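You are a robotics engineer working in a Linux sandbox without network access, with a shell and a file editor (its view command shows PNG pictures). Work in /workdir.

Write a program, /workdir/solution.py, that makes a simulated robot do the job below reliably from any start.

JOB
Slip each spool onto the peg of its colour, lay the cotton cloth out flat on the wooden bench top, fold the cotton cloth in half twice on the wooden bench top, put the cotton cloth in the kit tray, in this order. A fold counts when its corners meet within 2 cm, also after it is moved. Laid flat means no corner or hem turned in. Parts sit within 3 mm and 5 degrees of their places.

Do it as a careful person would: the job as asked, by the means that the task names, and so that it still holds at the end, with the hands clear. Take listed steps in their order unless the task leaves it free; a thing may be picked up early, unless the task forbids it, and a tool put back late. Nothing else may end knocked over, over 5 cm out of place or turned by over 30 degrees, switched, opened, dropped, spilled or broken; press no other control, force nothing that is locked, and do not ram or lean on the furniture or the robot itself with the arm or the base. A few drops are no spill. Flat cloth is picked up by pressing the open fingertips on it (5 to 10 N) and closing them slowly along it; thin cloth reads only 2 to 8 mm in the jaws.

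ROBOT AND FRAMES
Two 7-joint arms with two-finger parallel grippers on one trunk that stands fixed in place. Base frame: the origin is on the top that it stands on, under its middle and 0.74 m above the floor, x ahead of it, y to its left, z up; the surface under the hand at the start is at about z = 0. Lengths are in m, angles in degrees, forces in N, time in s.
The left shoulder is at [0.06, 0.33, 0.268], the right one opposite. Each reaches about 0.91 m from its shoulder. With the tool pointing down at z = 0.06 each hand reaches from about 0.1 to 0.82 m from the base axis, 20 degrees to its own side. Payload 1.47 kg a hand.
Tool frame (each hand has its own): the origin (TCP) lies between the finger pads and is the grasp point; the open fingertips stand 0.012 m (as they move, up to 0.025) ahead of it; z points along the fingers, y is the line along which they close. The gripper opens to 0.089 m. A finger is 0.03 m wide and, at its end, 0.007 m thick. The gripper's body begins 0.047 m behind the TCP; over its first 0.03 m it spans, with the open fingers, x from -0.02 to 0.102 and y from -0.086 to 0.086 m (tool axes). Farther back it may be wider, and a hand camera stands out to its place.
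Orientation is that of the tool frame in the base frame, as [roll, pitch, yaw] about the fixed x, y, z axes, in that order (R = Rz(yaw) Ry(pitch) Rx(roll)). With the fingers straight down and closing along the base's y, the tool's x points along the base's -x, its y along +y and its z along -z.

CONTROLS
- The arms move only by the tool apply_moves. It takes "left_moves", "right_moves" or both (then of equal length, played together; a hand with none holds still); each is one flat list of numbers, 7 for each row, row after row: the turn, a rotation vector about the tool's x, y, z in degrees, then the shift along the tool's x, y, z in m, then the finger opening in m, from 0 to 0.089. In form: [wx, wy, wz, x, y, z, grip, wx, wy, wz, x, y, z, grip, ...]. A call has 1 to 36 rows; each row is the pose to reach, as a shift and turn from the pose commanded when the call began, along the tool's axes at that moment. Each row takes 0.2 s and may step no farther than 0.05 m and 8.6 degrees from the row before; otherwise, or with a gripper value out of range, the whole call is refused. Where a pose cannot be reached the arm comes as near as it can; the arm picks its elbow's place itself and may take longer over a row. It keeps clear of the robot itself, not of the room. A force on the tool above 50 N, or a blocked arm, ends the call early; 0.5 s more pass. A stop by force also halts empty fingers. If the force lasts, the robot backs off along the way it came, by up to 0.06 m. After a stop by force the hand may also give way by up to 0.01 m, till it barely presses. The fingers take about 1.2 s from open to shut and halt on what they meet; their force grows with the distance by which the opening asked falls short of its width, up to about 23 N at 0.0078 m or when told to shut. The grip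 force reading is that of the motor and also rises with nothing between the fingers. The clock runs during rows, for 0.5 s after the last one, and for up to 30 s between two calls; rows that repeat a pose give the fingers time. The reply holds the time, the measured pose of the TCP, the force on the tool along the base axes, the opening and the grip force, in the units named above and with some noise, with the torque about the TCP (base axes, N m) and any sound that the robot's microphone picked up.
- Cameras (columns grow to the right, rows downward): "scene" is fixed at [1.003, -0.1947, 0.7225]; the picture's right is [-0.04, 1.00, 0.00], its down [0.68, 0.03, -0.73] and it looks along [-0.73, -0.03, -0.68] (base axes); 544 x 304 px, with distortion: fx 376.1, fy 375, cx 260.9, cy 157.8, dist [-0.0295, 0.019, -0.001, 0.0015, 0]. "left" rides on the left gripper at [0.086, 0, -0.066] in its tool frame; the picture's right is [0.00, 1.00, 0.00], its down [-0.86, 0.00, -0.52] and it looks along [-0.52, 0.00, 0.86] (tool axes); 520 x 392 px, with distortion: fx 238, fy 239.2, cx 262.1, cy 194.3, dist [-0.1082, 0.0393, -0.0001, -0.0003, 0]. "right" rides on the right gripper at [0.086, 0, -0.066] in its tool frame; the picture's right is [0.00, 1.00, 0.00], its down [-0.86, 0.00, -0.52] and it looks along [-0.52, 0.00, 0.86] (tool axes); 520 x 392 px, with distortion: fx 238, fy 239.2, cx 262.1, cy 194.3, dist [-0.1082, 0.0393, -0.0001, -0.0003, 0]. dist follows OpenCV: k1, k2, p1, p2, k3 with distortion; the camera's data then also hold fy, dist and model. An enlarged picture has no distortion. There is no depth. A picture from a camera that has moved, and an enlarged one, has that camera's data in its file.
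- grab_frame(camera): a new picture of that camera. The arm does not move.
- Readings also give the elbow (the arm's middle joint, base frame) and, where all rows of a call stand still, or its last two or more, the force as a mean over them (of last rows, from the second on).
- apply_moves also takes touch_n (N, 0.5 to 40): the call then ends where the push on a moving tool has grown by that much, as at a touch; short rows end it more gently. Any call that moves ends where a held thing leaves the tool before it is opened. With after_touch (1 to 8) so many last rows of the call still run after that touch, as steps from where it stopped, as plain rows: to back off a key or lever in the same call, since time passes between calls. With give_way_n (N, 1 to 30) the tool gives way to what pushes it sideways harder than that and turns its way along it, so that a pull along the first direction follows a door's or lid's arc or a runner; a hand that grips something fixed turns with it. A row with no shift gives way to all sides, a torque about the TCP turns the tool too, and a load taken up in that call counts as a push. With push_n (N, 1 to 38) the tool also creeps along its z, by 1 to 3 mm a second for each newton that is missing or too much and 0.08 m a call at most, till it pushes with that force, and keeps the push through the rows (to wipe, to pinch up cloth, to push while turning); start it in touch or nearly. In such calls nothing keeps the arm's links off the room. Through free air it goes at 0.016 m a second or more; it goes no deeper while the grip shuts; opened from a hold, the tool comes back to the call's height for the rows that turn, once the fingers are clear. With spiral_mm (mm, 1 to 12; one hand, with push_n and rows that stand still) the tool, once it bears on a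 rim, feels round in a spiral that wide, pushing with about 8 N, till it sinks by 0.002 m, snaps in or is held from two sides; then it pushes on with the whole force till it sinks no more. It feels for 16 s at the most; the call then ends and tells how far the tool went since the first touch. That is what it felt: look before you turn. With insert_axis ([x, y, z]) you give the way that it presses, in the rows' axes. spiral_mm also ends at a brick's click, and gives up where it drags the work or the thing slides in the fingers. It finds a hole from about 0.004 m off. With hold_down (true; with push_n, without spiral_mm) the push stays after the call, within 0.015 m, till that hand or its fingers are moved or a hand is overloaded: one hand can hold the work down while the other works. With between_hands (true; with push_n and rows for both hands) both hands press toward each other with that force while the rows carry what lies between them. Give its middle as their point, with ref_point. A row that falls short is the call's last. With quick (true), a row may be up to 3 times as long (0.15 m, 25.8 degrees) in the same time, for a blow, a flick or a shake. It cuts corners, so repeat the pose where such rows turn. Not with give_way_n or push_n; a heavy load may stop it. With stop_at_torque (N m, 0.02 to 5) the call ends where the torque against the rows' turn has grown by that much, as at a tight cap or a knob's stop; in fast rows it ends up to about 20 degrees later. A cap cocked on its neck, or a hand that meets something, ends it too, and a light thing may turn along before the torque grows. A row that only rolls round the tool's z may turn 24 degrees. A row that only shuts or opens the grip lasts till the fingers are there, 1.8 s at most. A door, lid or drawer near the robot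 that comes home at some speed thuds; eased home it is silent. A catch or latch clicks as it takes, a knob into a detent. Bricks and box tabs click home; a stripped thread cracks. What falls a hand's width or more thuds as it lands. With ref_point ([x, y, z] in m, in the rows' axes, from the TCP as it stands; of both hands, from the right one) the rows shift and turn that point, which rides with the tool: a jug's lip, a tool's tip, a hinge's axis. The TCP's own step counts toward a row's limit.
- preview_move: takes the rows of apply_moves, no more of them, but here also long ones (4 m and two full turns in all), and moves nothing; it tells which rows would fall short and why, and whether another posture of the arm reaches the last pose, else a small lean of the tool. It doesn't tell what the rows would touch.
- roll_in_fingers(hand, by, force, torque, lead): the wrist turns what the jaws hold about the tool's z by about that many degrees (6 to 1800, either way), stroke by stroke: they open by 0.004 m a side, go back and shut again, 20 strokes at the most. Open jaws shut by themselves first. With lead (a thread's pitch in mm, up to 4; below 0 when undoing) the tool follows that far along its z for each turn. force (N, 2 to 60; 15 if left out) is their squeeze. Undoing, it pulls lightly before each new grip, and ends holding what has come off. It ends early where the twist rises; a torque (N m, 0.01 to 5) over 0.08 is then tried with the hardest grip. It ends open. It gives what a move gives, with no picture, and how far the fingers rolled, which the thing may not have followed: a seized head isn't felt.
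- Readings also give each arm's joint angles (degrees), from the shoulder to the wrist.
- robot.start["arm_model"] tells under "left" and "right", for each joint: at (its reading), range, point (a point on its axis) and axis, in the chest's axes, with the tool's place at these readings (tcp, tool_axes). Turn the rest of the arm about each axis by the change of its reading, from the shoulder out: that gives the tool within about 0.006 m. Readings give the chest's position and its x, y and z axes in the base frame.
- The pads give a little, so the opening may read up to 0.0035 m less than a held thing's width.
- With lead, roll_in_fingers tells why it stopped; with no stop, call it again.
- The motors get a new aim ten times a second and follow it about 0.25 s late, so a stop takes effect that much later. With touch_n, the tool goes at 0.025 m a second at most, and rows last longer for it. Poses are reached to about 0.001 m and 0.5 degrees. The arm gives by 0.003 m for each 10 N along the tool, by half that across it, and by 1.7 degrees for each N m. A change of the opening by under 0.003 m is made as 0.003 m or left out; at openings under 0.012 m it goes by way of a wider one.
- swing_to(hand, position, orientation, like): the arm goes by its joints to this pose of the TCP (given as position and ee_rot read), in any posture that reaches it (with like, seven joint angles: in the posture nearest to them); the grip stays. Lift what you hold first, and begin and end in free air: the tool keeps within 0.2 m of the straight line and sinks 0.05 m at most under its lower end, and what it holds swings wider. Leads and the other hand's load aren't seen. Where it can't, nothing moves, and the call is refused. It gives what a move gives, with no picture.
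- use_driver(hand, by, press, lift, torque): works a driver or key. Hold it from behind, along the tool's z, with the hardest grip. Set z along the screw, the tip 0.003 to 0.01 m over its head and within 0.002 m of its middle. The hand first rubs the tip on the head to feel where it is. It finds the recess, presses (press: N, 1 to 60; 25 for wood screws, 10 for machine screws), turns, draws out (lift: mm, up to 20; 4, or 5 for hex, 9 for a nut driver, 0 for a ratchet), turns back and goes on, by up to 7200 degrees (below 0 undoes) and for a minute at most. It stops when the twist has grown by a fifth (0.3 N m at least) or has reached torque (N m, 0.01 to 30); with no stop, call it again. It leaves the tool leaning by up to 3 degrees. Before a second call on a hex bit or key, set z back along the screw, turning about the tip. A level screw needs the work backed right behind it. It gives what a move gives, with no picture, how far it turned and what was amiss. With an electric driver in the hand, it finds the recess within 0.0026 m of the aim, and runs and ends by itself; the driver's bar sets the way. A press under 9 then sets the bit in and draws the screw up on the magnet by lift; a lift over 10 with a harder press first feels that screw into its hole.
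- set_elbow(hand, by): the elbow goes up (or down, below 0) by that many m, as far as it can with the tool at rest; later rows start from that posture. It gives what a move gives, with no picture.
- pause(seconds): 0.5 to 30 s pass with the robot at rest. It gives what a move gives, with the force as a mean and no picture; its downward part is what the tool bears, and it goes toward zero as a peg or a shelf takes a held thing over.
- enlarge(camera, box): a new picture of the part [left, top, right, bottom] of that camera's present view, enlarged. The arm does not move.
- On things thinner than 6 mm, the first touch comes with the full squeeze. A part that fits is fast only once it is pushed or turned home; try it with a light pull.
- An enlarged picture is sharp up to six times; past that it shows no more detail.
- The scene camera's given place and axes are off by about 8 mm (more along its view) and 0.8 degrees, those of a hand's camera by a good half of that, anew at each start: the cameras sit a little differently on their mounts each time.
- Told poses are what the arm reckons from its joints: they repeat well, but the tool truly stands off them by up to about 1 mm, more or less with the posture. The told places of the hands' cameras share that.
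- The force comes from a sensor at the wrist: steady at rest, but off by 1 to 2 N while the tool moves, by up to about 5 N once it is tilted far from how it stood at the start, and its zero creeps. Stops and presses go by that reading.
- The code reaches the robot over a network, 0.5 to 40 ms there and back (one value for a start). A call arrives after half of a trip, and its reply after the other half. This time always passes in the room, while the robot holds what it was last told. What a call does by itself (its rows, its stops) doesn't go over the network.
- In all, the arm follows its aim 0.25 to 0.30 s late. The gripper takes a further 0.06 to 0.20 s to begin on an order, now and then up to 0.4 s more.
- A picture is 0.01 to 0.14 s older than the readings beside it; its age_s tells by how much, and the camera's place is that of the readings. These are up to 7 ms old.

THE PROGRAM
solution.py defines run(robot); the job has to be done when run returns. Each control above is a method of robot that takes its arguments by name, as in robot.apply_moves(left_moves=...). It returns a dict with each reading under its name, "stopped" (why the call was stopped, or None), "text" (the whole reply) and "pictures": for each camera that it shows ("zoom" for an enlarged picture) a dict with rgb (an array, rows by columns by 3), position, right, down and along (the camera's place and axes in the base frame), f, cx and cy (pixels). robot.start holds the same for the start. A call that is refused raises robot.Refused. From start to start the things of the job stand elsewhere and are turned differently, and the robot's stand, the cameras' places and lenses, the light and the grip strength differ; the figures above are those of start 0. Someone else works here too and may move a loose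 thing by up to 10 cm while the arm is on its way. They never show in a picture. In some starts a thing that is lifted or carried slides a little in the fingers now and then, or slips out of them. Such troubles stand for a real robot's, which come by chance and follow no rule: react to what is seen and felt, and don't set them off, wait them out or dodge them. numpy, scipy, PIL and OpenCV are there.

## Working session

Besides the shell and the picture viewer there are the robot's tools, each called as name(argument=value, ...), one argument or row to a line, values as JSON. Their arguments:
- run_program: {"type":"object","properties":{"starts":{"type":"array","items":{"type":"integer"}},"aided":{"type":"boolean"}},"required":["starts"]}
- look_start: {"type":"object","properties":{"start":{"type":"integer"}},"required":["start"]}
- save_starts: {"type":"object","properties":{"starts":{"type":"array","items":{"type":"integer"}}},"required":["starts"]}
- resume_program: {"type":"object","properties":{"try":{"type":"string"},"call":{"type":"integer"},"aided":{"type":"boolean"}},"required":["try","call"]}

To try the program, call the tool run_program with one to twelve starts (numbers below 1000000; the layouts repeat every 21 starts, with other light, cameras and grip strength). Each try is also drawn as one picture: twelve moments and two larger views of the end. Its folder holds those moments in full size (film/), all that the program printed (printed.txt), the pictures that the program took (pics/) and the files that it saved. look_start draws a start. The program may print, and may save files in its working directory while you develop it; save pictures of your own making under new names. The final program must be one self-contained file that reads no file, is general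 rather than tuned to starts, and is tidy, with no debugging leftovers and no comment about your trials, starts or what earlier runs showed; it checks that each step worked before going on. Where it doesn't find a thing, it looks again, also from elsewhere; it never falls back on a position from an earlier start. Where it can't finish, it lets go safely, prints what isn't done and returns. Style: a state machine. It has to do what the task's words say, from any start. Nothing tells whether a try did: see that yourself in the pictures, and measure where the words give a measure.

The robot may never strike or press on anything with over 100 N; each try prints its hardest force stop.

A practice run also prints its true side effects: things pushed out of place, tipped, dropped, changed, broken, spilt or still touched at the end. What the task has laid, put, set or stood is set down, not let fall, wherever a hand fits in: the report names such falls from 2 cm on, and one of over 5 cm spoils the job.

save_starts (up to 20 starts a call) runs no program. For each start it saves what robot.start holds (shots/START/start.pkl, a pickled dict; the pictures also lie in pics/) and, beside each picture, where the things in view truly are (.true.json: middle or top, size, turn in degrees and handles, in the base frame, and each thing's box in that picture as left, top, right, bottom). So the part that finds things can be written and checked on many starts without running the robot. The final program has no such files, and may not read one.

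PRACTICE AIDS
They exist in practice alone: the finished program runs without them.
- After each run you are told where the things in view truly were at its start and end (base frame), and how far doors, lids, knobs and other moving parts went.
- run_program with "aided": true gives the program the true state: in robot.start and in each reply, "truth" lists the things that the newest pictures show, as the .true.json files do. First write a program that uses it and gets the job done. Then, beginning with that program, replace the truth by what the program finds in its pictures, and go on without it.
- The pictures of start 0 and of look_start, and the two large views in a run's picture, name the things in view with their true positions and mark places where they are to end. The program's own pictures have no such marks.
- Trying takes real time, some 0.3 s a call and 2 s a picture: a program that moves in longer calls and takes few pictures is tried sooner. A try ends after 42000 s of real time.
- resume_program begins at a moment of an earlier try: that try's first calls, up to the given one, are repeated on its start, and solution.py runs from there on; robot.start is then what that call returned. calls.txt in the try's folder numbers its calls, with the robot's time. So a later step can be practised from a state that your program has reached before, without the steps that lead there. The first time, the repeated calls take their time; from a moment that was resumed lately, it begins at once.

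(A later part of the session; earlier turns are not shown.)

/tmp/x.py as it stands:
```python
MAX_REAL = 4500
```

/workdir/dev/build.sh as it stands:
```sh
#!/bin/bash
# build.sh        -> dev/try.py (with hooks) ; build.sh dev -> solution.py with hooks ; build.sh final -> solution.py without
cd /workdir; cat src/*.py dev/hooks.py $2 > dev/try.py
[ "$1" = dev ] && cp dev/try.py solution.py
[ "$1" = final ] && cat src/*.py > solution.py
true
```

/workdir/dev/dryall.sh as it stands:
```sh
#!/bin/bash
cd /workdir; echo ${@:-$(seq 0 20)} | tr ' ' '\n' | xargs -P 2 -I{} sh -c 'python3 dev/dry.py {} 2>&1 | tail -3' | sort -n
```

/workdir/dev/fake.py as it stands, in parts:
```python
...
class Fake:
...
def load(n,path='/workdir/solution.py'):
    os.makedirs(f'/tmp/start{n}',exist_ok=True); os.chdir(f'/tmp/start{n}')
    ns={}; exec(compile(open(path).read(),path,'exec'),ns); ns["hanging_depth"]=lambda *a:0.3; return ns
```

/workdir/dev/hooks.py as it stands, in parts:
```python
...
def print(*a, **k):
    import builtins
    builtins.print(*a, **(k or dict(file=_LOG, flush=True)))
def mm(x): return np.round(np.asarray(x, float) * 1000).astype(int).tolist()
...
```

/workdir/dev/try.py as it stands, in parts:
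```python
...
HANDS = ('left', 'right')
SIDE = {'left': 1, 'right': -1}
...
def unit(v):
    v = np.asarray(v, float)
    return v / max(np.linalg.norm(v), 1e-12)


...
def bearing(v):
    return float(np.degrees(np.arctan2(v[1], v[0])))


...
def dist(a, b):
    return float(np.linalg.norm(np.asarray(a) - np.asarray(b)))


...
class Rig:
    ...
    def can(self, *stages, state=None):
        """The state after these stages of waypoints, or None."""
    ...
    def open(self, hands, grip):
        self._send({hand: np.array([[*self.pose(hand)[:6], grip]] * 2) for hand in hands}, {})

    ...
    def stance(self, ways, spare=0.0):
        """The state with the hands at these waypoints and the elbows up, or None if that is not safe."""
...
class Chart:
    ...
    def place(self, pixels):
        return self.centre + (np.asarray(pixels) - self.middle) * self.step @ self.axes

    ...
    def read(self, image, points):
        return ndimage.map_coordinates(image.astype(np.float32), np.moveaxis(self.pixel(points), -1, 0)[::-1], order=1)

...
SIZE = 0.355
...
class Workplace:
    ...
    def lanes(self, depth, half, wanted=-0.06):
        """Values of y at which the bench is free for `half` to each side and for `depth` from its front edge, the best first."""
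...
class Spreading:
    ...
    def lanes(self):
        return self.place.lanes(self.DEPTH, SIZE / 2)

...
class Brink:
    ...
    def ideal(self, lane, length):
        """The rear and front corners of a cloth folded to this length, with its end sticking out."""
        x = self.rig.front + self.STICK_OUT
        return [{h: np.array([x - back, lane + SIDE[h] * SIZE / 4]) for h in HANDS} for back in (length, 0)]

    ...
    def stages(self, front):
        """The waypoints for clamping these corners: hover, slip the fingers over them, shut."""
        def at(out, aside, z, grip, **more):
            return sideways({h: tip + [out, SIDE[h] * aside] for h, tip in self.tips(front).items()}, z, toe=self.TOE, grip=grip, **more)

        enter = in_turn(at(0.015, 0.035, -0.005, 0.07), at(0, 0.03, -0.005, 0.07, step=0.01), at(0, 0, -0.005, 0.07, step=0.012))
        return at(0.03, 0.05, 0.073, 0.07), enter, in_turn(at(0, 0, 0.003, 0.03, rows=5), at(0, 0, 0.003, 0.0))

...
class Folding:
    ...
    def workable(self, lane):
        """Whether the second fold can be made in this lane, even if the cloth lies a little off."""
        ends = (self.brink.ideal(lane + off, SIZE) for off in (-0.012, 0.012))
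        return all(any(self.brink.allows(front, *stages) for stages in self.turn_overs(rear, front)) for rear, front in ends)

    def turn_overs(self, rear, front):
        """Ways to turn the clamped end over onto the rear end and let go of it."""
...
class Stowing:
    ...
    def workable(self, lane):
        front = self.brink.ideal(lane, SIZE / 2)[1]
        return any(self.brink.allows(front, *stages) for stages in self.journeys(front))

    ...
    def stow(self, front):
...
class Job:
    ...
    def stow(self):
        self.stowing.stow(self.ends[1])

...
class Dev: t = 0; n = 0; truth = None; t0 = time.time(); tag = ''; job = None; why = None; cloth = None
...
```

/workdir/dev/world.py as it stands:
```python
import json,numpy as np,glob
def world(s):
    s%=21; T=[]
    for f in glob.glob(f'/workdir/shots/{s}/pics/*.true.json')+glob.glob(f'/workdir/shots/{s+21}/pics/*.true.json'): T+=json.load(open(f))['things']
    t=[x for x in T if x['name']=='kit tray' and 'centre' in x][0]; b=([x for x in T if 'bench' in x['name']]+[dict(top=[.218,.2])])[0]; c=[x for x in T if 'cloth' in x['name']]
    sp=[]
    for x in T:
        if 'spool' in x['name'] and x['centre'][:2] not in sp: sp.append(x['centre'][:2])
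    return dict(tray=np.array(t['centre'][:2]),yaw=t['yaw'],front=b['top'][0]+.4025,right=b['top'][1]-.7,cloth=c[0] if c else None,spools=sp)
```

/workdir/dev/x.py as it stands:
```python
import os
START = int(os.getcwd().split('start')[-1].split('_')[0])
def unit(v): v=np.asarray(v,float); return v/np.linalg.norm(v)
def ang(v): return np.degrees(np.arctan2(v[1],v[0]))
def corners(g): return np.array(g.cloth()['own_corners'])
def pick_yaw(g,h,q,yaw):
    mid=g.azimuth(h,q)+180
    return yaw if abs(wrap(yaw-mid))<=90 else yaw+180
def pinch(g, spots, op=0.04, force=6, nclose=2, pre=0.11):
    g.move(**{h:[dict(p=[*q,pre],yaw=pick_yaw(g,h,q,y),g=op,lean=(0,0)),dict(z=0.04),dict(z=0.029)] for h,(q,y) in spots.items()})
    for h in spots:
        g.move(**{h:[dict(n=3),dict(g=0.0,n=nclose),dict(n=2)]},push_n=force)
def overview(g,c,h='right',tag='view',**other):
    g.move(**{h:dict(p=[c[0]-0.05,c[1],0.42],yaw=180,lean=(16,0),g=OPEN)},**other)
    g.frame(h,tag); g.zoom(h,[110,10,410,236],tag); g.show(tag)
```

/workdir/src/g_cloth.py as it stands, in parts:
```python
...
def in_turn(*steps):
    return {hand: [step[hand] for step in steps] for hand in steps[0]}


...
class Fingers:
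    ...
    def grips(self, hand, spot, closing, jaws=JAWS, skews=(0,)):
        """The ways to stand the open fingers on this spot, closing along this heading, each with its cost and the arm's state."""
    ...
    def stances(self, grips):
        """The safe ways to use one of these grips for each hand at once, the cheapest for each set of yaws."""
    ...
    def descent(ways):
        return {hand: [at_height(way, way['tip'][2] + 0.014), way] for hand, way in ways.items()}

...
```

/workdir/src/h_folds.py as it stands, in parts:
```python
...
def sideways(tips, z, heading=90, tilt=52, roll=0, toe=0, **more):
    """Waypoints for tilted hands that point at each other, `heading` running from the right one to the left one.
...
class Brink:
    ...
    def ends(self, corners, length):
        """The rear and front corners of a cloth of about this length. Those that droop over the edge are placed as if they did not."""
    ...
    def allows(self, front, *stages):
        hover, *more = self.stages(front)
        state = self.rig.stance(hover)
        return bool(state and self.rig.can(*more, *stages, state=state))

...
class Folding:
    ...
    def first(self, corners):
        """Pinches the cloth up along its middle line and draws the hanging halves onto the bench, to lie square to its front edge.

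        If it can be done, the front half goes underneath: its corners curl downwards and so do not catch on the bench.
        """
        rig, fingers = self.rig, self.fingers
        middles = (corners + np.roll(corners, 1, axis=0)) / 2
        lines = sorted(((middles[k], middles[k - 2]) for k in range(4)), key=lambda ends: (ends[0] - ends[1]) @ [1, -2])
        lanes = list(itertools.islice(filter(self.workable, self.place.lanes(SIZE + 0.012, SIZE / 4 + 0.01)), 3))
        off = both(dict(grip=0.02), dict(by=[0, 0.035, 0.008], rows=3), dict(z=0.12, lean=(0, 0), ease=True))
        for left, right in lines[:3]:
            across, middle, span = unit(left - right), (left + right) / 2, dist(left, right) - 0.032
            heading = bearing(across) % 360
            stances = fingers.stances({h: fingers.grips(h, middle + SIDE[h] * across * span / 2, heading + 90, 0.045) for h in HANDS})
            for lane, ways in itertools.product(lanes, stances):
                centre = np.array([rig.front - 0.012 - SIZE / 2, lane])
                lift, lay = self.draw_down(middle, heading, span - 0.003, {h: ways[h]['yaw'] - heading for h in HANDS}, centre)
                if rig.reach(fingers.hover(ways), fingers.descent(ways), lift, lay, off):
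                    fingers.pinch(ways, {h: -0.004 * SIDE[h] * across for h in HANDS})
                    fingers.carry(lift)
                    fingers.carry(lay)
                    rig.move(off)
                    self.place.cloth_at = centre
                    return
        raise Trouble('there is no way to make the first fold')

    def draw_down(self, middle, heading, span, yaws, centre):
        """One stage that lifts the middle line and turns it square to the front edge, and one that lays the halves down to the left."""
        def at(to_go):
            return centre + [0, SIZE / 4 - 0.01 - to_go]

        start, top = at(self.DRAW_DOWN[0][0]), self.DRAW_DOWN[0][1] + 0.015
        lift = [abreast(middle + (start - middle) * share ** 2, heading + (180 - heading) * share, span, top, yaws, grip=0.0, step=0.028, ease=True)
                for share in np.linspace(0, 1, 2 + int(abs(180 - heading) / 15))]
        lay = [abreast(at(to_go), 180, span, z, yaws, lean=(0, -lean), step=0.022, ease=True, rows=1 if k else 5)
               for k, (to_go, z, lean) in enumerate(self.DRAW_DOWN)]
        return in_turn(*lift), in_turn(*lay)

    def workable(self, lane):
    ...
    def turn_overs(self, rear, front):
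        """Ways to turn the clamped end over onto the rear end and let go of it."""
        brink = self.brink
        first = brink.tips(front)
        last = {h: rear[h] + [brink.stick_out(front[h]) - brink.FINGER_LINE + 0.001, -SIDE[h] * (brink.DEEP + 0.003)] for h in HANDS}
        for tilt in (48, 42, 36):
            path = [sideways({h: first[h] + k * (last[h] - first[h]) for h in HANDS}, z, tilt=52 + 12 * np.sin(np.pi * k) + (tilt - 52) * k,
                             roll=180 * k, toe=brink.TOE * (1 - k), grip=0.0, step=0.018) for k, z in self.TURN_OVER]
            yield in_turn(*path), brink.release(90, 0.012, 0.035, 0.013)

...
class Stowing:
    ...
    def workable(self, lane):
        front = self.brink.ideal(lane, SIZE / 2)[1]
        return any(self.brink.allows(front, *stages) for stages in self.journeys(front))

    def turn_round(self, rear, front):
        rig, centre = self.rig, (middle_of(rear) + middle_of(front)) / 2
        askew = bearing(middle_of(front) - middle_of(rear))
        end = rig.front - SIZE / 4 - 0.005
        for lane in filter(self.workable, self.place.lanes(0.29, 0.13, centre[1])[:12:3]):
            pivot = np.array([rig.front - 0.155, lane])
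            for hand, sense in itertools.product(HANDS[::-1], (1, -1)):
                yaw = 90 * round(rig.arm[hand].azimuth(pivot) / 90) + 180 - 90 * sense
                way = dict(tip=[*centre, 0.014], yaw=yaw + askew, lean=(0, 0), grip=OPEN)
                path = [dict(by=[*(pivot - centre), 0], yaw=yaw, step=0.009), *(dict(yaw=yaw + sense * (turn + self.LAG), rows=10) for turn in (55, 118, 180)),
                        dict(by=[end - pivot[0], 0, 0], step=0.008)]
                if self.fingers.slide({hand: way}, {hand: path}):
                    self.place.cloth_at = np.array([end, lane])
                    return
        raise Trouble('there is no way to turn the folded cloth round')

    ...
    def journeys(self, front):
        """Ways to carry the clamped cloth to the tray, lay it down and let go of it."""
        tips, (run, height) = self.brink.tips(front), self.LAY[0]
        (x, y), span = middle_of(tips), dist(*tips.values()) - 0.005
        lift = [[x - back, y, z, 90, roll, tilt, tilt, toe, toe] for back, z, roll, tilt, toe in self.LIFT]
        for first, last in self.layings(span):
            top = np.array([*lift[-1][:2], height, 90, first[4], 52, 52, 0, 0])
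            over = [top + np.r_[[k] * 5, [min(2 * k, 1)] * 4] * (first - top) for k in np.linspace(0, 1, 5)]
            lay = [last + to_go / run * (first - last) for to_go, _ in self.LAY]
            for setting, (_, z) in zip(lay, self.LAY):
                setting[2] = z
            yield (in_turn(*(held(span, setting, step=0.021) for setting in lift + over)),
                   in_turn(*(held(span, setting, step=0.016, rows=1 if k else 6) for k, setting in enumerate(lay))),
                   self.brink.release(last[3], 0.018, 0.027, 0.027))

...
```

```bash
cd /workdir; sed -i 's/dist(\*tips.values()) - 0.005/dist(*tips.values()) - 0.006/' src/h_folds.py; dev/build.sh x; time dev/dryall.sh 0 5; grep -v '^  \[' /tmp/start0/log.txt | cut -c1-240 | sed -n 8,50p; python3 - <<'E'
import sys; sys.path.insert(0,'dev')
from world import world
w=world(0); print({k:v for k,v in w.items() if k!='cloth'})
E
```

```text
0 VMME.Sd.S.h.1!.1!.1!.S.h.1!.1!.1!.S.h. sim 289.4 cpu 44 Not done: cloth folded twice, cloth in the tray TROUBLE there is no way to make the first fold ['fold_once:1829', 'g:1970', 'first:1644'] IKl[591,-377,34][48,-15,0,125,0,65,0]
5 VMME.Sd.S.h.1.b.2.r.b.T.F sim 317.1 cpu 30 The job is done.
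SLIP_ON (True_, [377.0, -90.5], 0, (0.038))
SPOOLS [] filled [] pegs [[319, -76], [377, -90], [435, -105], [494, -120]]
STATE mount_spools t 83.0 real 12
SPOOLS [] filled ['purple', 'green', 'yellow', 'red'] pegs [[319, -76], [377, -90], [435, -105], [494, -120]]
STATE feel_edge t 91.4 real 13
FRONT 0.6195
STATE inspect t 100.0 real 13
SEEN inspect0 area 0.117 cut 0 ('corners', [[267, -711], [175, -555], [103, -598], [187, -755]], 'sides', [91, 181, 83, 179], 'gaps', [2, 1, 21, 27]) -> spread
STATE spread t 105.1 real 14
CHOICES stale 0 [(2.5, [234, -714], [156, -583]), (2.0, [234, -714], [167, -671]), (2.0, [178, -588], [239, -692]), (2.0, [161, -662], [156, -583])]
LAY_BY (False, 0, [([156, -583], '#0:2.5'), ([234, -714], '#0:2.5')], 'IKl[156,-584,34][84,-15,0,125,0,65,0]')
PINCH ({'right': ([156, -583], 120, [-0.0, 0.0])}, [((0.089), 0), (0.004, 22)])
DRAW (True, [175, -555], 0.93, [415, -235])
STATE inspect t 115.7 real 15
SEEN inspect0 area 0.207 cut 0 ('corners', [[285, -614], [338, -334], [239, -322], [184, -580]], 'sides', [107, 285, 99, 264], 'gaps', [5, 3, 33, 36]) -> spread
STATE spread t 118.0 real 16
CHOICES stale 0 [(2.9, [259, -590], [306, -344]), (2.3, [259, -590], [287, -362]), (2.2, [249, -568], [306, -344]), (2.0, [297, -357], [277, -578])]
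PINCH ({'left': ([306, -344], 79, [0.0, 0.0]), 'right': ([259, -590], 439, [0.0, 0.0])}, [(0.004, 22), (0.004, 22)])
LAY_BY (True, 0, [([306, -344], '#0:2.9'), ([259, -590], '#0:2.9')], [469, -375])
STATE inspect t 141.2 real 17
SEEN inspect0 area 0.906 cut 0 ('corners', [[639, -552], [639, -198], [318, -198], [318, -552]], 'sides', [322, 354, 322, 354], 'gaps', [1, 1, 1, 1]) -> haul
STATE haul t 150.7 real 18
STATE inspect t 164.5 real 18
SEEN inspect0 area 1.0 cut 0 ('corners', [[606, -554], [605, -200], [250, -200], [250, -554]], 'sides', [355, 354, 356, 355], 'gaps', [1, 1, 2, 1]) -> fold_once
STATE fold_once t 174.0 real 20
FIRST failed [428, -377]
TROUBLE there is no way to make the first fold ['fold_once:1829', 'g:1970', 'first:1644'] IKl[591,-377,34][48,-15,0,125,0,65,0]
fold_once: there is no way to make the first fold
STATE inspect t 174.0 real 21
SEEN inspect0 area 0.996 cut 0 ('corners', [[605, -554], [605, -200], [251, -200], [251, -554]], 'sides', [354, 354, 354, 354], 'gaps', [1, 1, 1, 1]) -> fold_once
STATE fold_once t 174.7 real 22
FIRST failed [428, -377]
TROUBLE there is no way to make the first fold ['fold_once:1829', 'g:1970', 'first:1644'] IKl[590,-377,34][48,-15,0,125,0,65,0]
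fold_once: there is no way to make the first fold
STATE inspect t 174.7 real 24
SEEN inspect0 area 0.996 cut 0 ('corners', [[605, -554], [605, -200], [251, -200], [251, -554]], 'sides', [354, 354, 354, 354], 'gaps', [1, 1, 1, 1]) -> fold_once
STATE fold_once t 174.7 real 26
FIRST failed [428, -377]
TROUBLE there is no way to make the first fold ['fold_once:1829', 'g:1970', 'first:1644'] IKl[590,-377,34][48,-15,0,125,0,65,0]
fold_once: there is no way to make the first fold
STATE inspect t 174.7 real 27
SEEN inspect0 area 0.996 cut 0 ('corners', [[605, -554], [605, -200], [251, -200], [251, -554]], 'sides', [354, 354, 354, 354], 'gaps', [1, 1, 1, 1]) -> spread
STATE spread t 174.7 real 29
{'tray': array([0.437, 0.026]), 'yaw': 166.0, 'front': 0.6195, 'right': -0.82, 'spools': [[0.4, 0.128], [0.386, 0.028], [0.524, 0.087], [0.476, -0.004]]}
real	0m44.819s
user	1m12.244s
sys	0m1.710s
```

View /workdir/start0/pics/000_scene.png

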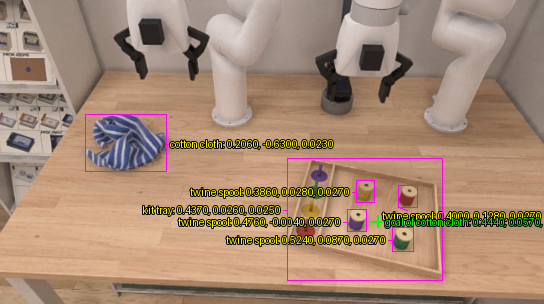

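```bash
cd /workdir; cat > dev/l0.py <<'E'
import os; os.environ['OMP_NUM_THREADS']=os.environ['OPENBLAS_NUM_THREADS']='1'
import sys,time; sys.path.insert(0,'/workdir/dev')
from fake import *
n=int(os.environ.get('N',0)); ns=load(n,'/workdir/dev/try.py'); f=Fake(n,ns); ns['STOP_AT']=('fold_once',); ns['run'](f)
globals().update({k:v for k,v in ns.items() if k not in ('__name__','print','log')}); job=Dev.job; rig,place,brink,fold,stow,fingers=job.rig,job.place,job.brink,job.folding,job.stowing,job.fingers
exec(open(sys.argv[1]).read())
E
cat > /tmp/a.py <<'E'
L=place.lanes(SIZE+0.012,SIZE/4+0.01); print(np.round(L,3))
for lane in L[:8]:
    rear,front=brink.ideal(lane,SIZE)
    hover,enter,shut=brink.stages(front); st=rig.stance(hover); out=[bool(st),str(Dev.why)]
    if st:
        s2=rig.can(enter,shut,state=st); out+=[bool(s2),str(Dev.why)]
        if s2:
            for path,rel in fold.turn_overs(rear,front):
                s3=rig.can(path,state=s2); out+=['path',bool(s3),str(Dev.why) if not s3 else '']
                if s3: s4=rig.can(rel,state=s3); out+=['rel',bool(s4),str(Dev.why) if not s4 else '']
    print(round(lane,3),out,'stow',stow.workable(lane),str(Dev.why))
E
python3 dev/l0.py /tmp/a.py
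```

```text
[-0.3   -0.285 -0.315 -0.27  -0.33  -0.345 -0.36  -0.375 -0.39  -0.405
 -0.42  -0.435 -0.45  -0.465 -0.48  -0.495 -0.51  -0.525 -0.54  -0.555
 -0.57  -0.585 -0.6  ]
-0.3 [True, 'rwall-4', True, 'rwall-4', 'path', False, 'l21spool-5', 'path', False, 'l21spool-4', 'path', False, 'l21spool-3'] stow True l21spool-3
-0.285 [True, 'l21spool-3', True, 'l21spool-3', 'path', False, 'l21spool-4', 'path', False, 'l21spool-3', 'path', False, 'l21spool-2'] stow True l21spool-2
-0.315 [False, 'l21spool-2'] stow False r30spool-4
-0.27 [True, 'r30spool-4', True, 'r30spool-4', 'path', True, '', 'rel', True, '', 'path', True, '', 'rel', True, '', 'path', True, '', 'rel', True, ''] stow True r30spool-4
-0.33 [False, 'r30spool-4'] stow False r30spool-4
-0.345 [False, 'IKr[673,-481,88][-29,78,0,26,28,96,-2]'] stow False r30spool-4
-0.36 [False, 'IKr[685,-616,4][-30,-15,0,125,0,65,0]'] stow False r30spool-4
-0.375 [False, 'IKr[685,-631,4][-31,-15,0,125,0,65,0]'] stow False r30spool-4
```

```bash
cd /workdir; cat > /tmp/a.py <<'E'
corners=job.corners; print(mm(corners))
middles = (corners + np.roll(corners, 1, axis=0)) / 2
lines = sorted(((middles[k], middles[k - 2]) for k in range(4)), key=lambda ends: (ends[0] - ends[1]) @ [1, -2])
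for left,right in lines[:3]:
    across, middle, span = unit(left - right), (left + right) / 2, dist(left, right) - 0.032
    heading = bearing(across) % 360
    S = list(fingers.stances({h: fingers.grips(h, middle + SIDE[h] * across * span / 2, heading + 90, 0.045) for h in HANDS}))
    print('heading',round(heading),len(S))
    for ways in S:
      for lane in (-0.27,):
        centre = np.array([rig.front - 0.012 - SIZE / 2, lane])
        lift, lay = fold.draw_down(middle, heading, span - 0.003, {h: ways[h]['yaw'] - heading for h in HANDS}, centre)
        st=rig.can(fingers.descent(ways),state=rig.stance(fingers.hover(ways)))
        out=[]
        for k in range(len(lift['left'])):
            s=rig.can({h:lift[h][:k+1] for h in HANDS},state=st)
            if not s: out=['lift',k,str(Dev.why)]; break
            print('    ',k,{h:(mm(s[h][0][:3]),s[h][0][3:6].round().tolist(),s[h][1].round().astype(int).tolist()) for h in HANDS})
        else:
          for k in range(len(lay['left'])):
            s2=rig.can({h:lay[h][:k+1] for h in HANDS},state=s)
            if not s2: out=['lay',k,str(Dev.why)]; break
        print({h:round(ways[h]['yaw']) for h in HANDS},lane,out)
E
python3 dev/l0.py /tmp/a.py
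```

```text
[[606, -554], [605, -200], [250, -200], [250, -554]]
heading 90 4
     0 {'left': ([428, -217, 210], [-270.0, 0.0, 0.0], [56, 41, 0, 61, 0, 78, -34]), 'right': ([428, -537, 210], [90.0, 0.0, 0.0], [-29, -8, 0, 129, 0, 59, 61])}
     1 {'left': ([386, -224, 210], [-255.0, 0.0, 0.0], [61, 36, -2, 69, 1, 75, -16]), 'right': ([469, -533, 210], [105.0, 0.0, 0.0], [-27, -1, 1, 122, 0, 60, 49])}
     2 {'left': ([348, -244, 210], [-240.0, 0.0, 0.0], [66, 36, -4, 69, 2, 75, 2]), 'right': ([508, -521, 210], [120.0, 0.0, 0.0], [-25, 4, 2, 115, 0, 61, 37])}
     3 {'left': ([315, -276, 210], [-225.0, 0.0, 0.0], [70, 41, -5, 62, 4, 77, 20]), 'right': ([541, -502, 210], [135.0, 0.0, 0.0], [-24, 9, 4, 109, -1, 62, 26])}
     4 {'left': ([290, -319, 210], [-210.0, 1.0, -4.0], [74, 45, -7, 55, 5, 76, 38]), 'right': ([567, -479, 210], [150.0, 0.0, 0.0], [-23, 12, 7, 105, -2, 63, 15])}
     5 {'left': ([275, -370, 210], [-195.0, 4.0, -11.0], [78, 49, -9, 51, 8, 68, 55]), 'right': ([584, -453, 210], [165.0, 0.0, 0.0], [-22, 14, 9, 103, -2, 64, 4])}
{'left': 90, 'right': 90} -0.27 ['lift', 6, 'arms(12, 6)12']
     0 {'left': ([428, -217, 210], [-270.0, 0.0, 0.0], [56, 41, 0, 61, 0, 78, -34]), 'right': ([428, -537, 210], [270.0, 0.0, 0.0], [-29, -8, 0, 129, 0, 59, -119])}
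     1 {'left': ([386, -224, 210], [-255.0, 0.0, 0.0], [61, 36, -2, 69, 1, 75, -16]), 'right': ([469, -533, 210], [285.0, 0.0, 0.0], [-27, -1, 1, 122, 0, 60, -131])}
     2 {'left': ([348, -244, 210], [-240.0, 0.0, 0.0], [66, 36, -4, 69, 2, 75, 2]), 'right': ([508, -521, 210], [300.0, 0.0, 0.0], [-25, 4, 2, 115, 0, 61, -143])}
     3 {'left': ([315, -276, 210], [-225.0, 0.0, 0.0], [70, 41, -5, 62, 4, 77, 20]), 'right': ([541, -502, 210], [315.0, 0.0, 0.0], [-24, 9, 4, 109, -1, 62, -154])}
     4 {'left': ([290, -319, 210], [-210.0, 1.0, -4.0], [74, 45, -7, 55, 5, 76, 38]), 'right': ([567, -479, 210], [330.0, 0.0, 0.0], [-23, 12, 7, 105, -2, 63, -165])}
{'left': 90, 'right': 270} -0.27 ['lift', 5, 'arms(12, 6)12']
     0 {'left': ([428, -217, 210], [-90.0, 0.0, 0.0], [56, 41, 0, 61, 0, 78, 146]), 'right': ([428, -537, 210], [90.0, 0.0, 0.0], [-29, -8, 0, 129, 0, 59, 61])}
     1 {'left': ([386, -224, 210], [-75.0, 0.0, 0.0], [61, 36, -2, 69, 1, 75, 164]), 'right': ([469, -533, 210], [105.0, 0.0, 0.0], [-27, -1, 1, 122, 0, 60, 49])}
{'left': 270, 'right': 90} -0.27 ['lift', 2, 'arms(12, 6)12']
     0 {'left': ([428, -217, 210], [-90.0, 0.0, 0.0], [56, 41, 0, 61, 0, 78, 146]), 'right': ([428, -537, 210], [270.0, 0.0, 0.0], [-29, -8, 0, 129, 0, 59, -119])}
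     1 {'left': ([386, -224, 210], [-75.0, 0.0, 0.0], [61, 36, -2, 69, 1, 75, 164]), 'right': ([469, -533, 210], [285.0, 0.0, 0.0], [-27, -1, 1, 122, 0, 60, -131])}
{'left': 270, 'right': 270} -0.27 ['lift', 2, 'arms(12, 6)12']
heading 180 4
{'left': 180, 'right': 180} -0.27 ['lift', 0, 'arms(12, 4)4']
{'left': 360, 'right': 180} -0.27 ['lift', 0, 'arms(12, 4)4']
{'left': 180, 'right': 360} -0.27 ['lift', 0, 'arms(12, 9)6']
{'left': 360, 'right': 360} -0.27 ['lift', 0, 'arms(12, 9)6']
heading 0 0
```

```bash
cd /workdir; python3 - <<'E'
def sub(f,a,b):
    s=open(f).read(); assert s.count(a)==1,(f,a,s.count(a)); open(f,'w').write(s.replace(a,b))
h='src/h_folds.py'
sub(h,'''            for lane, ways in itertools.product(lanes, stances):
                centre = np.array([rig.front - 0.012 - SIZE / 2, lane])
                lift, lay = self.draw_down(middle, heading, span - 0.003, {h: ways[h]['yaw'] - heading for h in HANDS}, centre)
''','''            for slant, lane, ways in itertools.product((0, 25, 35), lanes, stances):
                centre = np.array([rig.front - 0.012 - SIZE / 2, lane])
                lift, lay = self.draw_down(middle, heading, span - 0.003, {h: ways[h]['yaw'] - heading for h in HANDS}, centre, slant)
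''')
sub(h,'''    def draw_down(self, middle, heading, span, yaws, centre):
        """One stage that lifts the middle line and turns it square to the front edge, and one that lays the halves down to the left."""
''','''    def draw_down(self, middle, heading, span, yaws, centre, slant):
        """One stage that lifts the middle line and turns it square to the front edge, and one that lays the halves down to the left.

        With a slant, the left hand keeps its wrist away from the right arm.
        """
''')
sub(h,'''        return in_turn(*lift), in_turn(*lay)
''','''        for step in lift[1:] + lay[:-2] if slant else ():
            step['left']['lean'] = 0, -slant
        return in_turn(*lift), in_turn(*lay)
''')
sub(h,'''        for tilt in (48, 42, 36):
            path = [sideways({h: first[h] + k * (last[h] - first[h]) for h in HANDS}, z, tilt=52 + 12 * np.sin(np.pi * k) + (tilt - 52) * k,
''','''        for bulge, tilt in itertools.product((12, 0), (48, 42, 36)):
            path = [sideways({h: first[h] + k * (last[h] - first[h]) for h in HANDS}, z, tilt=52 + bulge * np.sin(np.pi * k) + (tilt - 52) * k,
''')
E
dev/build.sh x; sed -i 's/for lane in (-0.27,):/for lane,slant in itertools.product((-0.27,-0.285,-0.3),(25,35)):/; s/for h in HANDS}, centre)/for h in HANDS}, centre, slant)/; s/lines\[:3\]/lines[:1]/; s/for ways in S:/for ways in S[:2]:/; /print(.    .,k/d; s/,lane,out)/,lane,slant,out)/' /tmp/a.py
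cat >> /tmp/a.py <<'E'
for lane in np.arange(-0.32,-0.25,0.006):
    rear,front=brink.ideal(lane,SIZE); print(round(lane,3),[int(brink.allows(front,*s)) for s in fold.turn_overs(rear,front)],str(Dev.why), stow.workable(lane))
E
python3 dev/l0.py /tmp/a.py
```

```text
[[606, -554], [605, -200], [250, -200], [250, -554]]
heading 90 4
{'left': 90, 'right': 90} -0.27 25 []
{'left': 90, 'right': 90} -0.27 35 []
{'left': 90, 'right': 90} -0.285 25 []
{'left': 90, 'right': 90} -0.285 35 []
{'left': 90, 'right': 90} -0.3 25 []
{'left': 90, 'right': 90} -0.3 35 []
{'left': 90, 'right': 270} -0.27 25 ['lift', 5, 'IKl[428,-217,34][60,-15,0,125,0,65,0]']
{'left': 90, 'right': 270} -0.27 35 ['lift', 5, 'IKl[428,-217,34][60,-15,0,125,0,65,0]']
{'left': 90, 'right': 270} -0.285 25 ['lift', 5, 'IKl[428,-217,34][60,-15,0,125,0,65,0]']
{'left': 90, 'right': 270} -0.285 35 ['lift', 5, 'IKl[428,-217,34][60,-15,0,125,0,65,0]']
{'left': 90, 'right': 270} -0.3 25 ['lift', 5, 'IKl[428,-217,34][60,-15,0,125,0,65,0]']
{'left': 90, 'right': 270} -0.3 35 ['lift', 5, 'IKl[428,-217,34][60,-15,0,125,0,65,0]']
-0.32 [0, 0, 0, 0, 0, 0] IKl[428,-217,34][60,-15,0,125,0,65,0] False
-0.314 [0, 0, 0, 0, 0, 0] r30spool-4 False
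-0.308 [0, 0, 0, 0, 0, 0] r30spool-4 False
-0.302 [0, 0, 0, 0, 0, 0] r30spool-4 False
-0.296 [0, 0, 0, 1, 1, 1] l21spool-3 True
-0.29 [0, 0, 0, 1, 1, 1] l21spool-3 True
-0.284 [0, 0, 0, 1, 1, 1] l21spool-2 True
-0.278 [0, 0, 1, 1, 1, 1] l21spool-1 True
-0.272 [1, 1, 1, 1, 1, 1] l21spool-1 True
-0.266 [1, 1, 1, 1, 1, 1] l30spool-1 True
-0.26 [0, 0, 1, 0, 0, 1] l30spool-1 True
-0.254 [0, 0, 1, 0, 0, 1] l30spool-5 True
```

```bash
cd /workdir; python3 - <<'E'
def sub(f,a,b):
    s=open(f).read(); assert s.count(a)==1,(f,a,s.count(a)); open(f,'w').write(s.replace(a,b))
h='src/h_folds.py'
sub(h,'''        front = self.brink.ideal(lane, SIZE / 2)[1]
        return any(self.brink.allows(front, *stages) for stages in self.journeys(front))
''','''        """Whether the cloth can be taken to the tray from this lane, even if it lies a little off."""
        brink = self.brink
        fronts = (brink.ideal(lane + off, SIZE / 2)[1] for off in (-0.01, 0.01))
        return all(brink.allows(front) and any(brink.allows(front, *stages) for stages in self.journeys(front)) for front in fronts)
''')
sub(h,'''        end = rig.front - SIZE / 4 - 0.005
        for lane in filter(self.workable, self.place.lanes(0.29, 0.13, centre[1])[:12:3]):
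            pivot = np.array([rig.front - 0.155, lane])
''','''        for lane in filter(self.workable, self.place.lanes(SIZE / 2 + 0.012, SIZE / 4 + 0.01, centre[1])[:10]):
            pivot = np.array([rig.front - 0.155, self.place.lanes(0.29, 0.13, lane)[0]])
            end = np.array([rig.front - SIZE / 4 - 0.005, lane])
''')
sub(h,"dict(by=[end - pivot[0], 0, 0], step=0.008)]","dict(by=[*(end - pivot), 0], step=0.008)]")
sub(h,"self.place.cloth_at = np.array([end, lane])","self.place.cloth_at = end")
E
dev/build.sh x; time dev/dryall.sh 0 6;  grep -v '^  \[' /tmp/start0/log.txt | cut -c1-240 | sed -n 28,80p
```

```text
0 VMME.Sd.S.h.1.b.2.r.b.T.F sim 317.5 cpu 34 The job is done.
6 VMME.Sd.S.h.1.b.2.r.b.T.F sim 315.3 cpu 34 The job is done.
SEEN inspect0 area 0.906 cut 0 ('corners', [[639, -552], [639, -198], [318, -198], [318, -552]], 'sides', [322, 354, 322, 354], 'gaps', [1, 1, 1, 1]) -> haul
STATE haul t 150.7 real 19
STATE inspect t 164.5 real 19
SEEN inspect0 area 1.0 cut 0 ('corners', [[606, -554], [605, -200], [250, -200], [250, -554]], 'sides', [355, 354, 356, 355], 'gaps', [1, 1, 2, 1]) -> fold_once
STATE fold_once t 174.0 real 20
PINCH ({'left': ([428, -216], 90, [-0.0, 0.0]), 'right': ([428, -538], 90, [-0.0, 0.0])}, [(0.004, 22), (0.004, 22)])
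FIRST [430, -285]
STATE inspect t 196.7 real 25
SEEN inspect1 area 0.497 cut 0 ('corners', [[608, -373], [608, -197], [253, -197], [253, -373]], 'sides', [355, 176, 355, 176], 'gaps', [2, 2, 1, 1]) -> bring_out
STATE bring_out t 205.8 real 26
STATE inspect t 213.6 real 26
SEEN inspect1 area 0.493 cut 0 ('corners', [[641, -373], [641, -197], [289, -197], [289, -373]], 'sides', [352, 176, 352, 176], 'gaps', [1, 1, 1, 1]) -> fold_twice
STATE fold_twice t 215.7 real 28
CLAMP (False, l21spool-4)
CLAMP (False, l21spool-3)
CLAMP (False, l21spool-2)
CLAMP (True, {'right': [644, -373], 'left': [644, -197]}, [(0.004, 22), (0.004, 22)])
STATE inspect t 235.6 real 28
SEEN inspect2 area 0.245 cut 0 ('corners', [[466, -373], [466, -197], [291, -197], [290, -373]], 'sides', [176, 176, 175, 176], 'gaps', [1, 1, 1, 2]) -> turn_round
STATE turn_round t 245.1 real 29
STATE inspect t 264.1 real 30
SEEN inspect2 area 0.247 cut 0 ('corners', [[631, -351], [592, -179], [420, -219], [460, -391]], 'sides', [176, 177, 176, 176], 'gaps', [2, 1, 1, 2]) -> bring_out
STATE bring_out t 268.5 real 31
STATE inspect t 275.3 real 31
SEEN inspect2 area 0.24 cut 0 ('corners', [[640, -368], [640, -192], [469, -192], [468, -368]], 'sides', [172, 176, 171, 176], 'gaps', [1, 1, 1, 2]) -> stow
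STATE stow t 276.8 real 32
CLAMP (True, {'right': [644, -368], 'left': [645, -192]}, [(0.004, 22), (0.004, 22)])
STOW ([445, 57], -14, [166.0, -11.0, -45.0])
STATE inspect t 304.9 real 33
SEEN inspect2 area 0.246 cut 0 ('corners', [[509, -50], [552, 121], [381, 163], [338, -8]], 'sides', [176, 176, 176, 176], 'gaps', [1, 1, 1, 1]) -> finish
STATE finish t 314.0 real 34
The job is done.
real	0m34.902s
user	1m6.174s
sys	0m1.342s
```

```bash
cd /workdir; time dev/dryall.sh 1 2 3 4 7 8 9 10 11 12 13 14 15 16 17 18 19 20 | cut -c1-330; LAYS=3 dev/dryall.sh 0 15 3 9 | cut -c1-330
```

```text
1 VMME.S.h.1.b.2.r.b.T.F sim 290.8 cpu 27 The job is done.
2 VMME.S.h.1.b.2.r.b.T.F sim 279.8 cpu 26 The job is done.
3 VMME.Sd.S.h.1.b.2.r.b.T.F sim 310.1 cpu 27 The job is done.
4 VMME.S.h.1.b.2.r.b.T.F sim 284.4 cpu 26 The job is done.
7 VMME.S.h.1.b.2.r.b.T.F sim 294.7 cpu 27 The job is done.
8 VMME.S.h.1.b.2.r.b.T.F sim 279.0 cpu 26 The job is done.
9 VMME.S.h.1.b.2.r.b.T.F sim 286.5 cpu 31 The job is done.
10 VMME.S.h.1.b.2.r.b.T.F sim 287.7 cpu 27 The job is done.
11 VMME.Sd.S.h.1.b.2.r.b.T.F sim 313.0 cpu 29 The job is done.
12 VMME.S.h.1.b.2.r.b.T.F sim 288.3 cpu 27 The job is done.
13 VMME.S.h.1.b.2.r.b.T.F sim 284.7 cpu 28 The job is done.
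14 VMME.S.h.1.b.2.r.b.T.F sim 279.6 cpu 27 The job is done.
15 VMME.S.h.1.b.2.r.b.T.F sim 293.9 cpu 34 The job is done.
16 VMME.S.h.1.b.2.r.b.T.F sim 278.8 cpu 28 The job is done.
17 VMME.S.h.1.b.2.r.b.T.F sim 307.1 cpu 28 The job is done.
18 VMME.S.h.1.b.2.r.b.T.F sim 280.1 cpu 30 The job is done.
19 VMME.S.h.1.b.2.r.b.T.F sim 284.3 cpu 26 The job is done.
20 VMME.S.h.1.b.2.r.b.T.F sim 278.4 cpu 28 The job is done.
0 VMME.Sd.S.h.S.h.S.h.1.b.2.r.b.T.F sim 431.5 cpu 36 The job is done.
3 VMME.Sd.S.h.S.h.S.h.1.b.2.r.b.T.F sim 423.7 cpu 36 The job is done.
9 VMME.S.h.S.h.S.h.1.b.2.r.b.T.F sim 400.5 cpu 36 The job is done.
15 VMME.S.h.S.h.S.h.1.b.2.r.b.T.F sim 406.7 cpu 43 The job is done.
real	4m23.702s
user	8m9.614s
sys	0m11.957s
```

```bash
cd /workdir; echo "MAX_REAL = 4400" > /tmp/x.py; dev/build.sh dev /tmp/x.py; rm -rf /tmp/src_036; cp -r src /tmp/src_036; tail -2 solution.py
```

```text
Spreading.choices = _choices2
MAX_REAL = 4400
```

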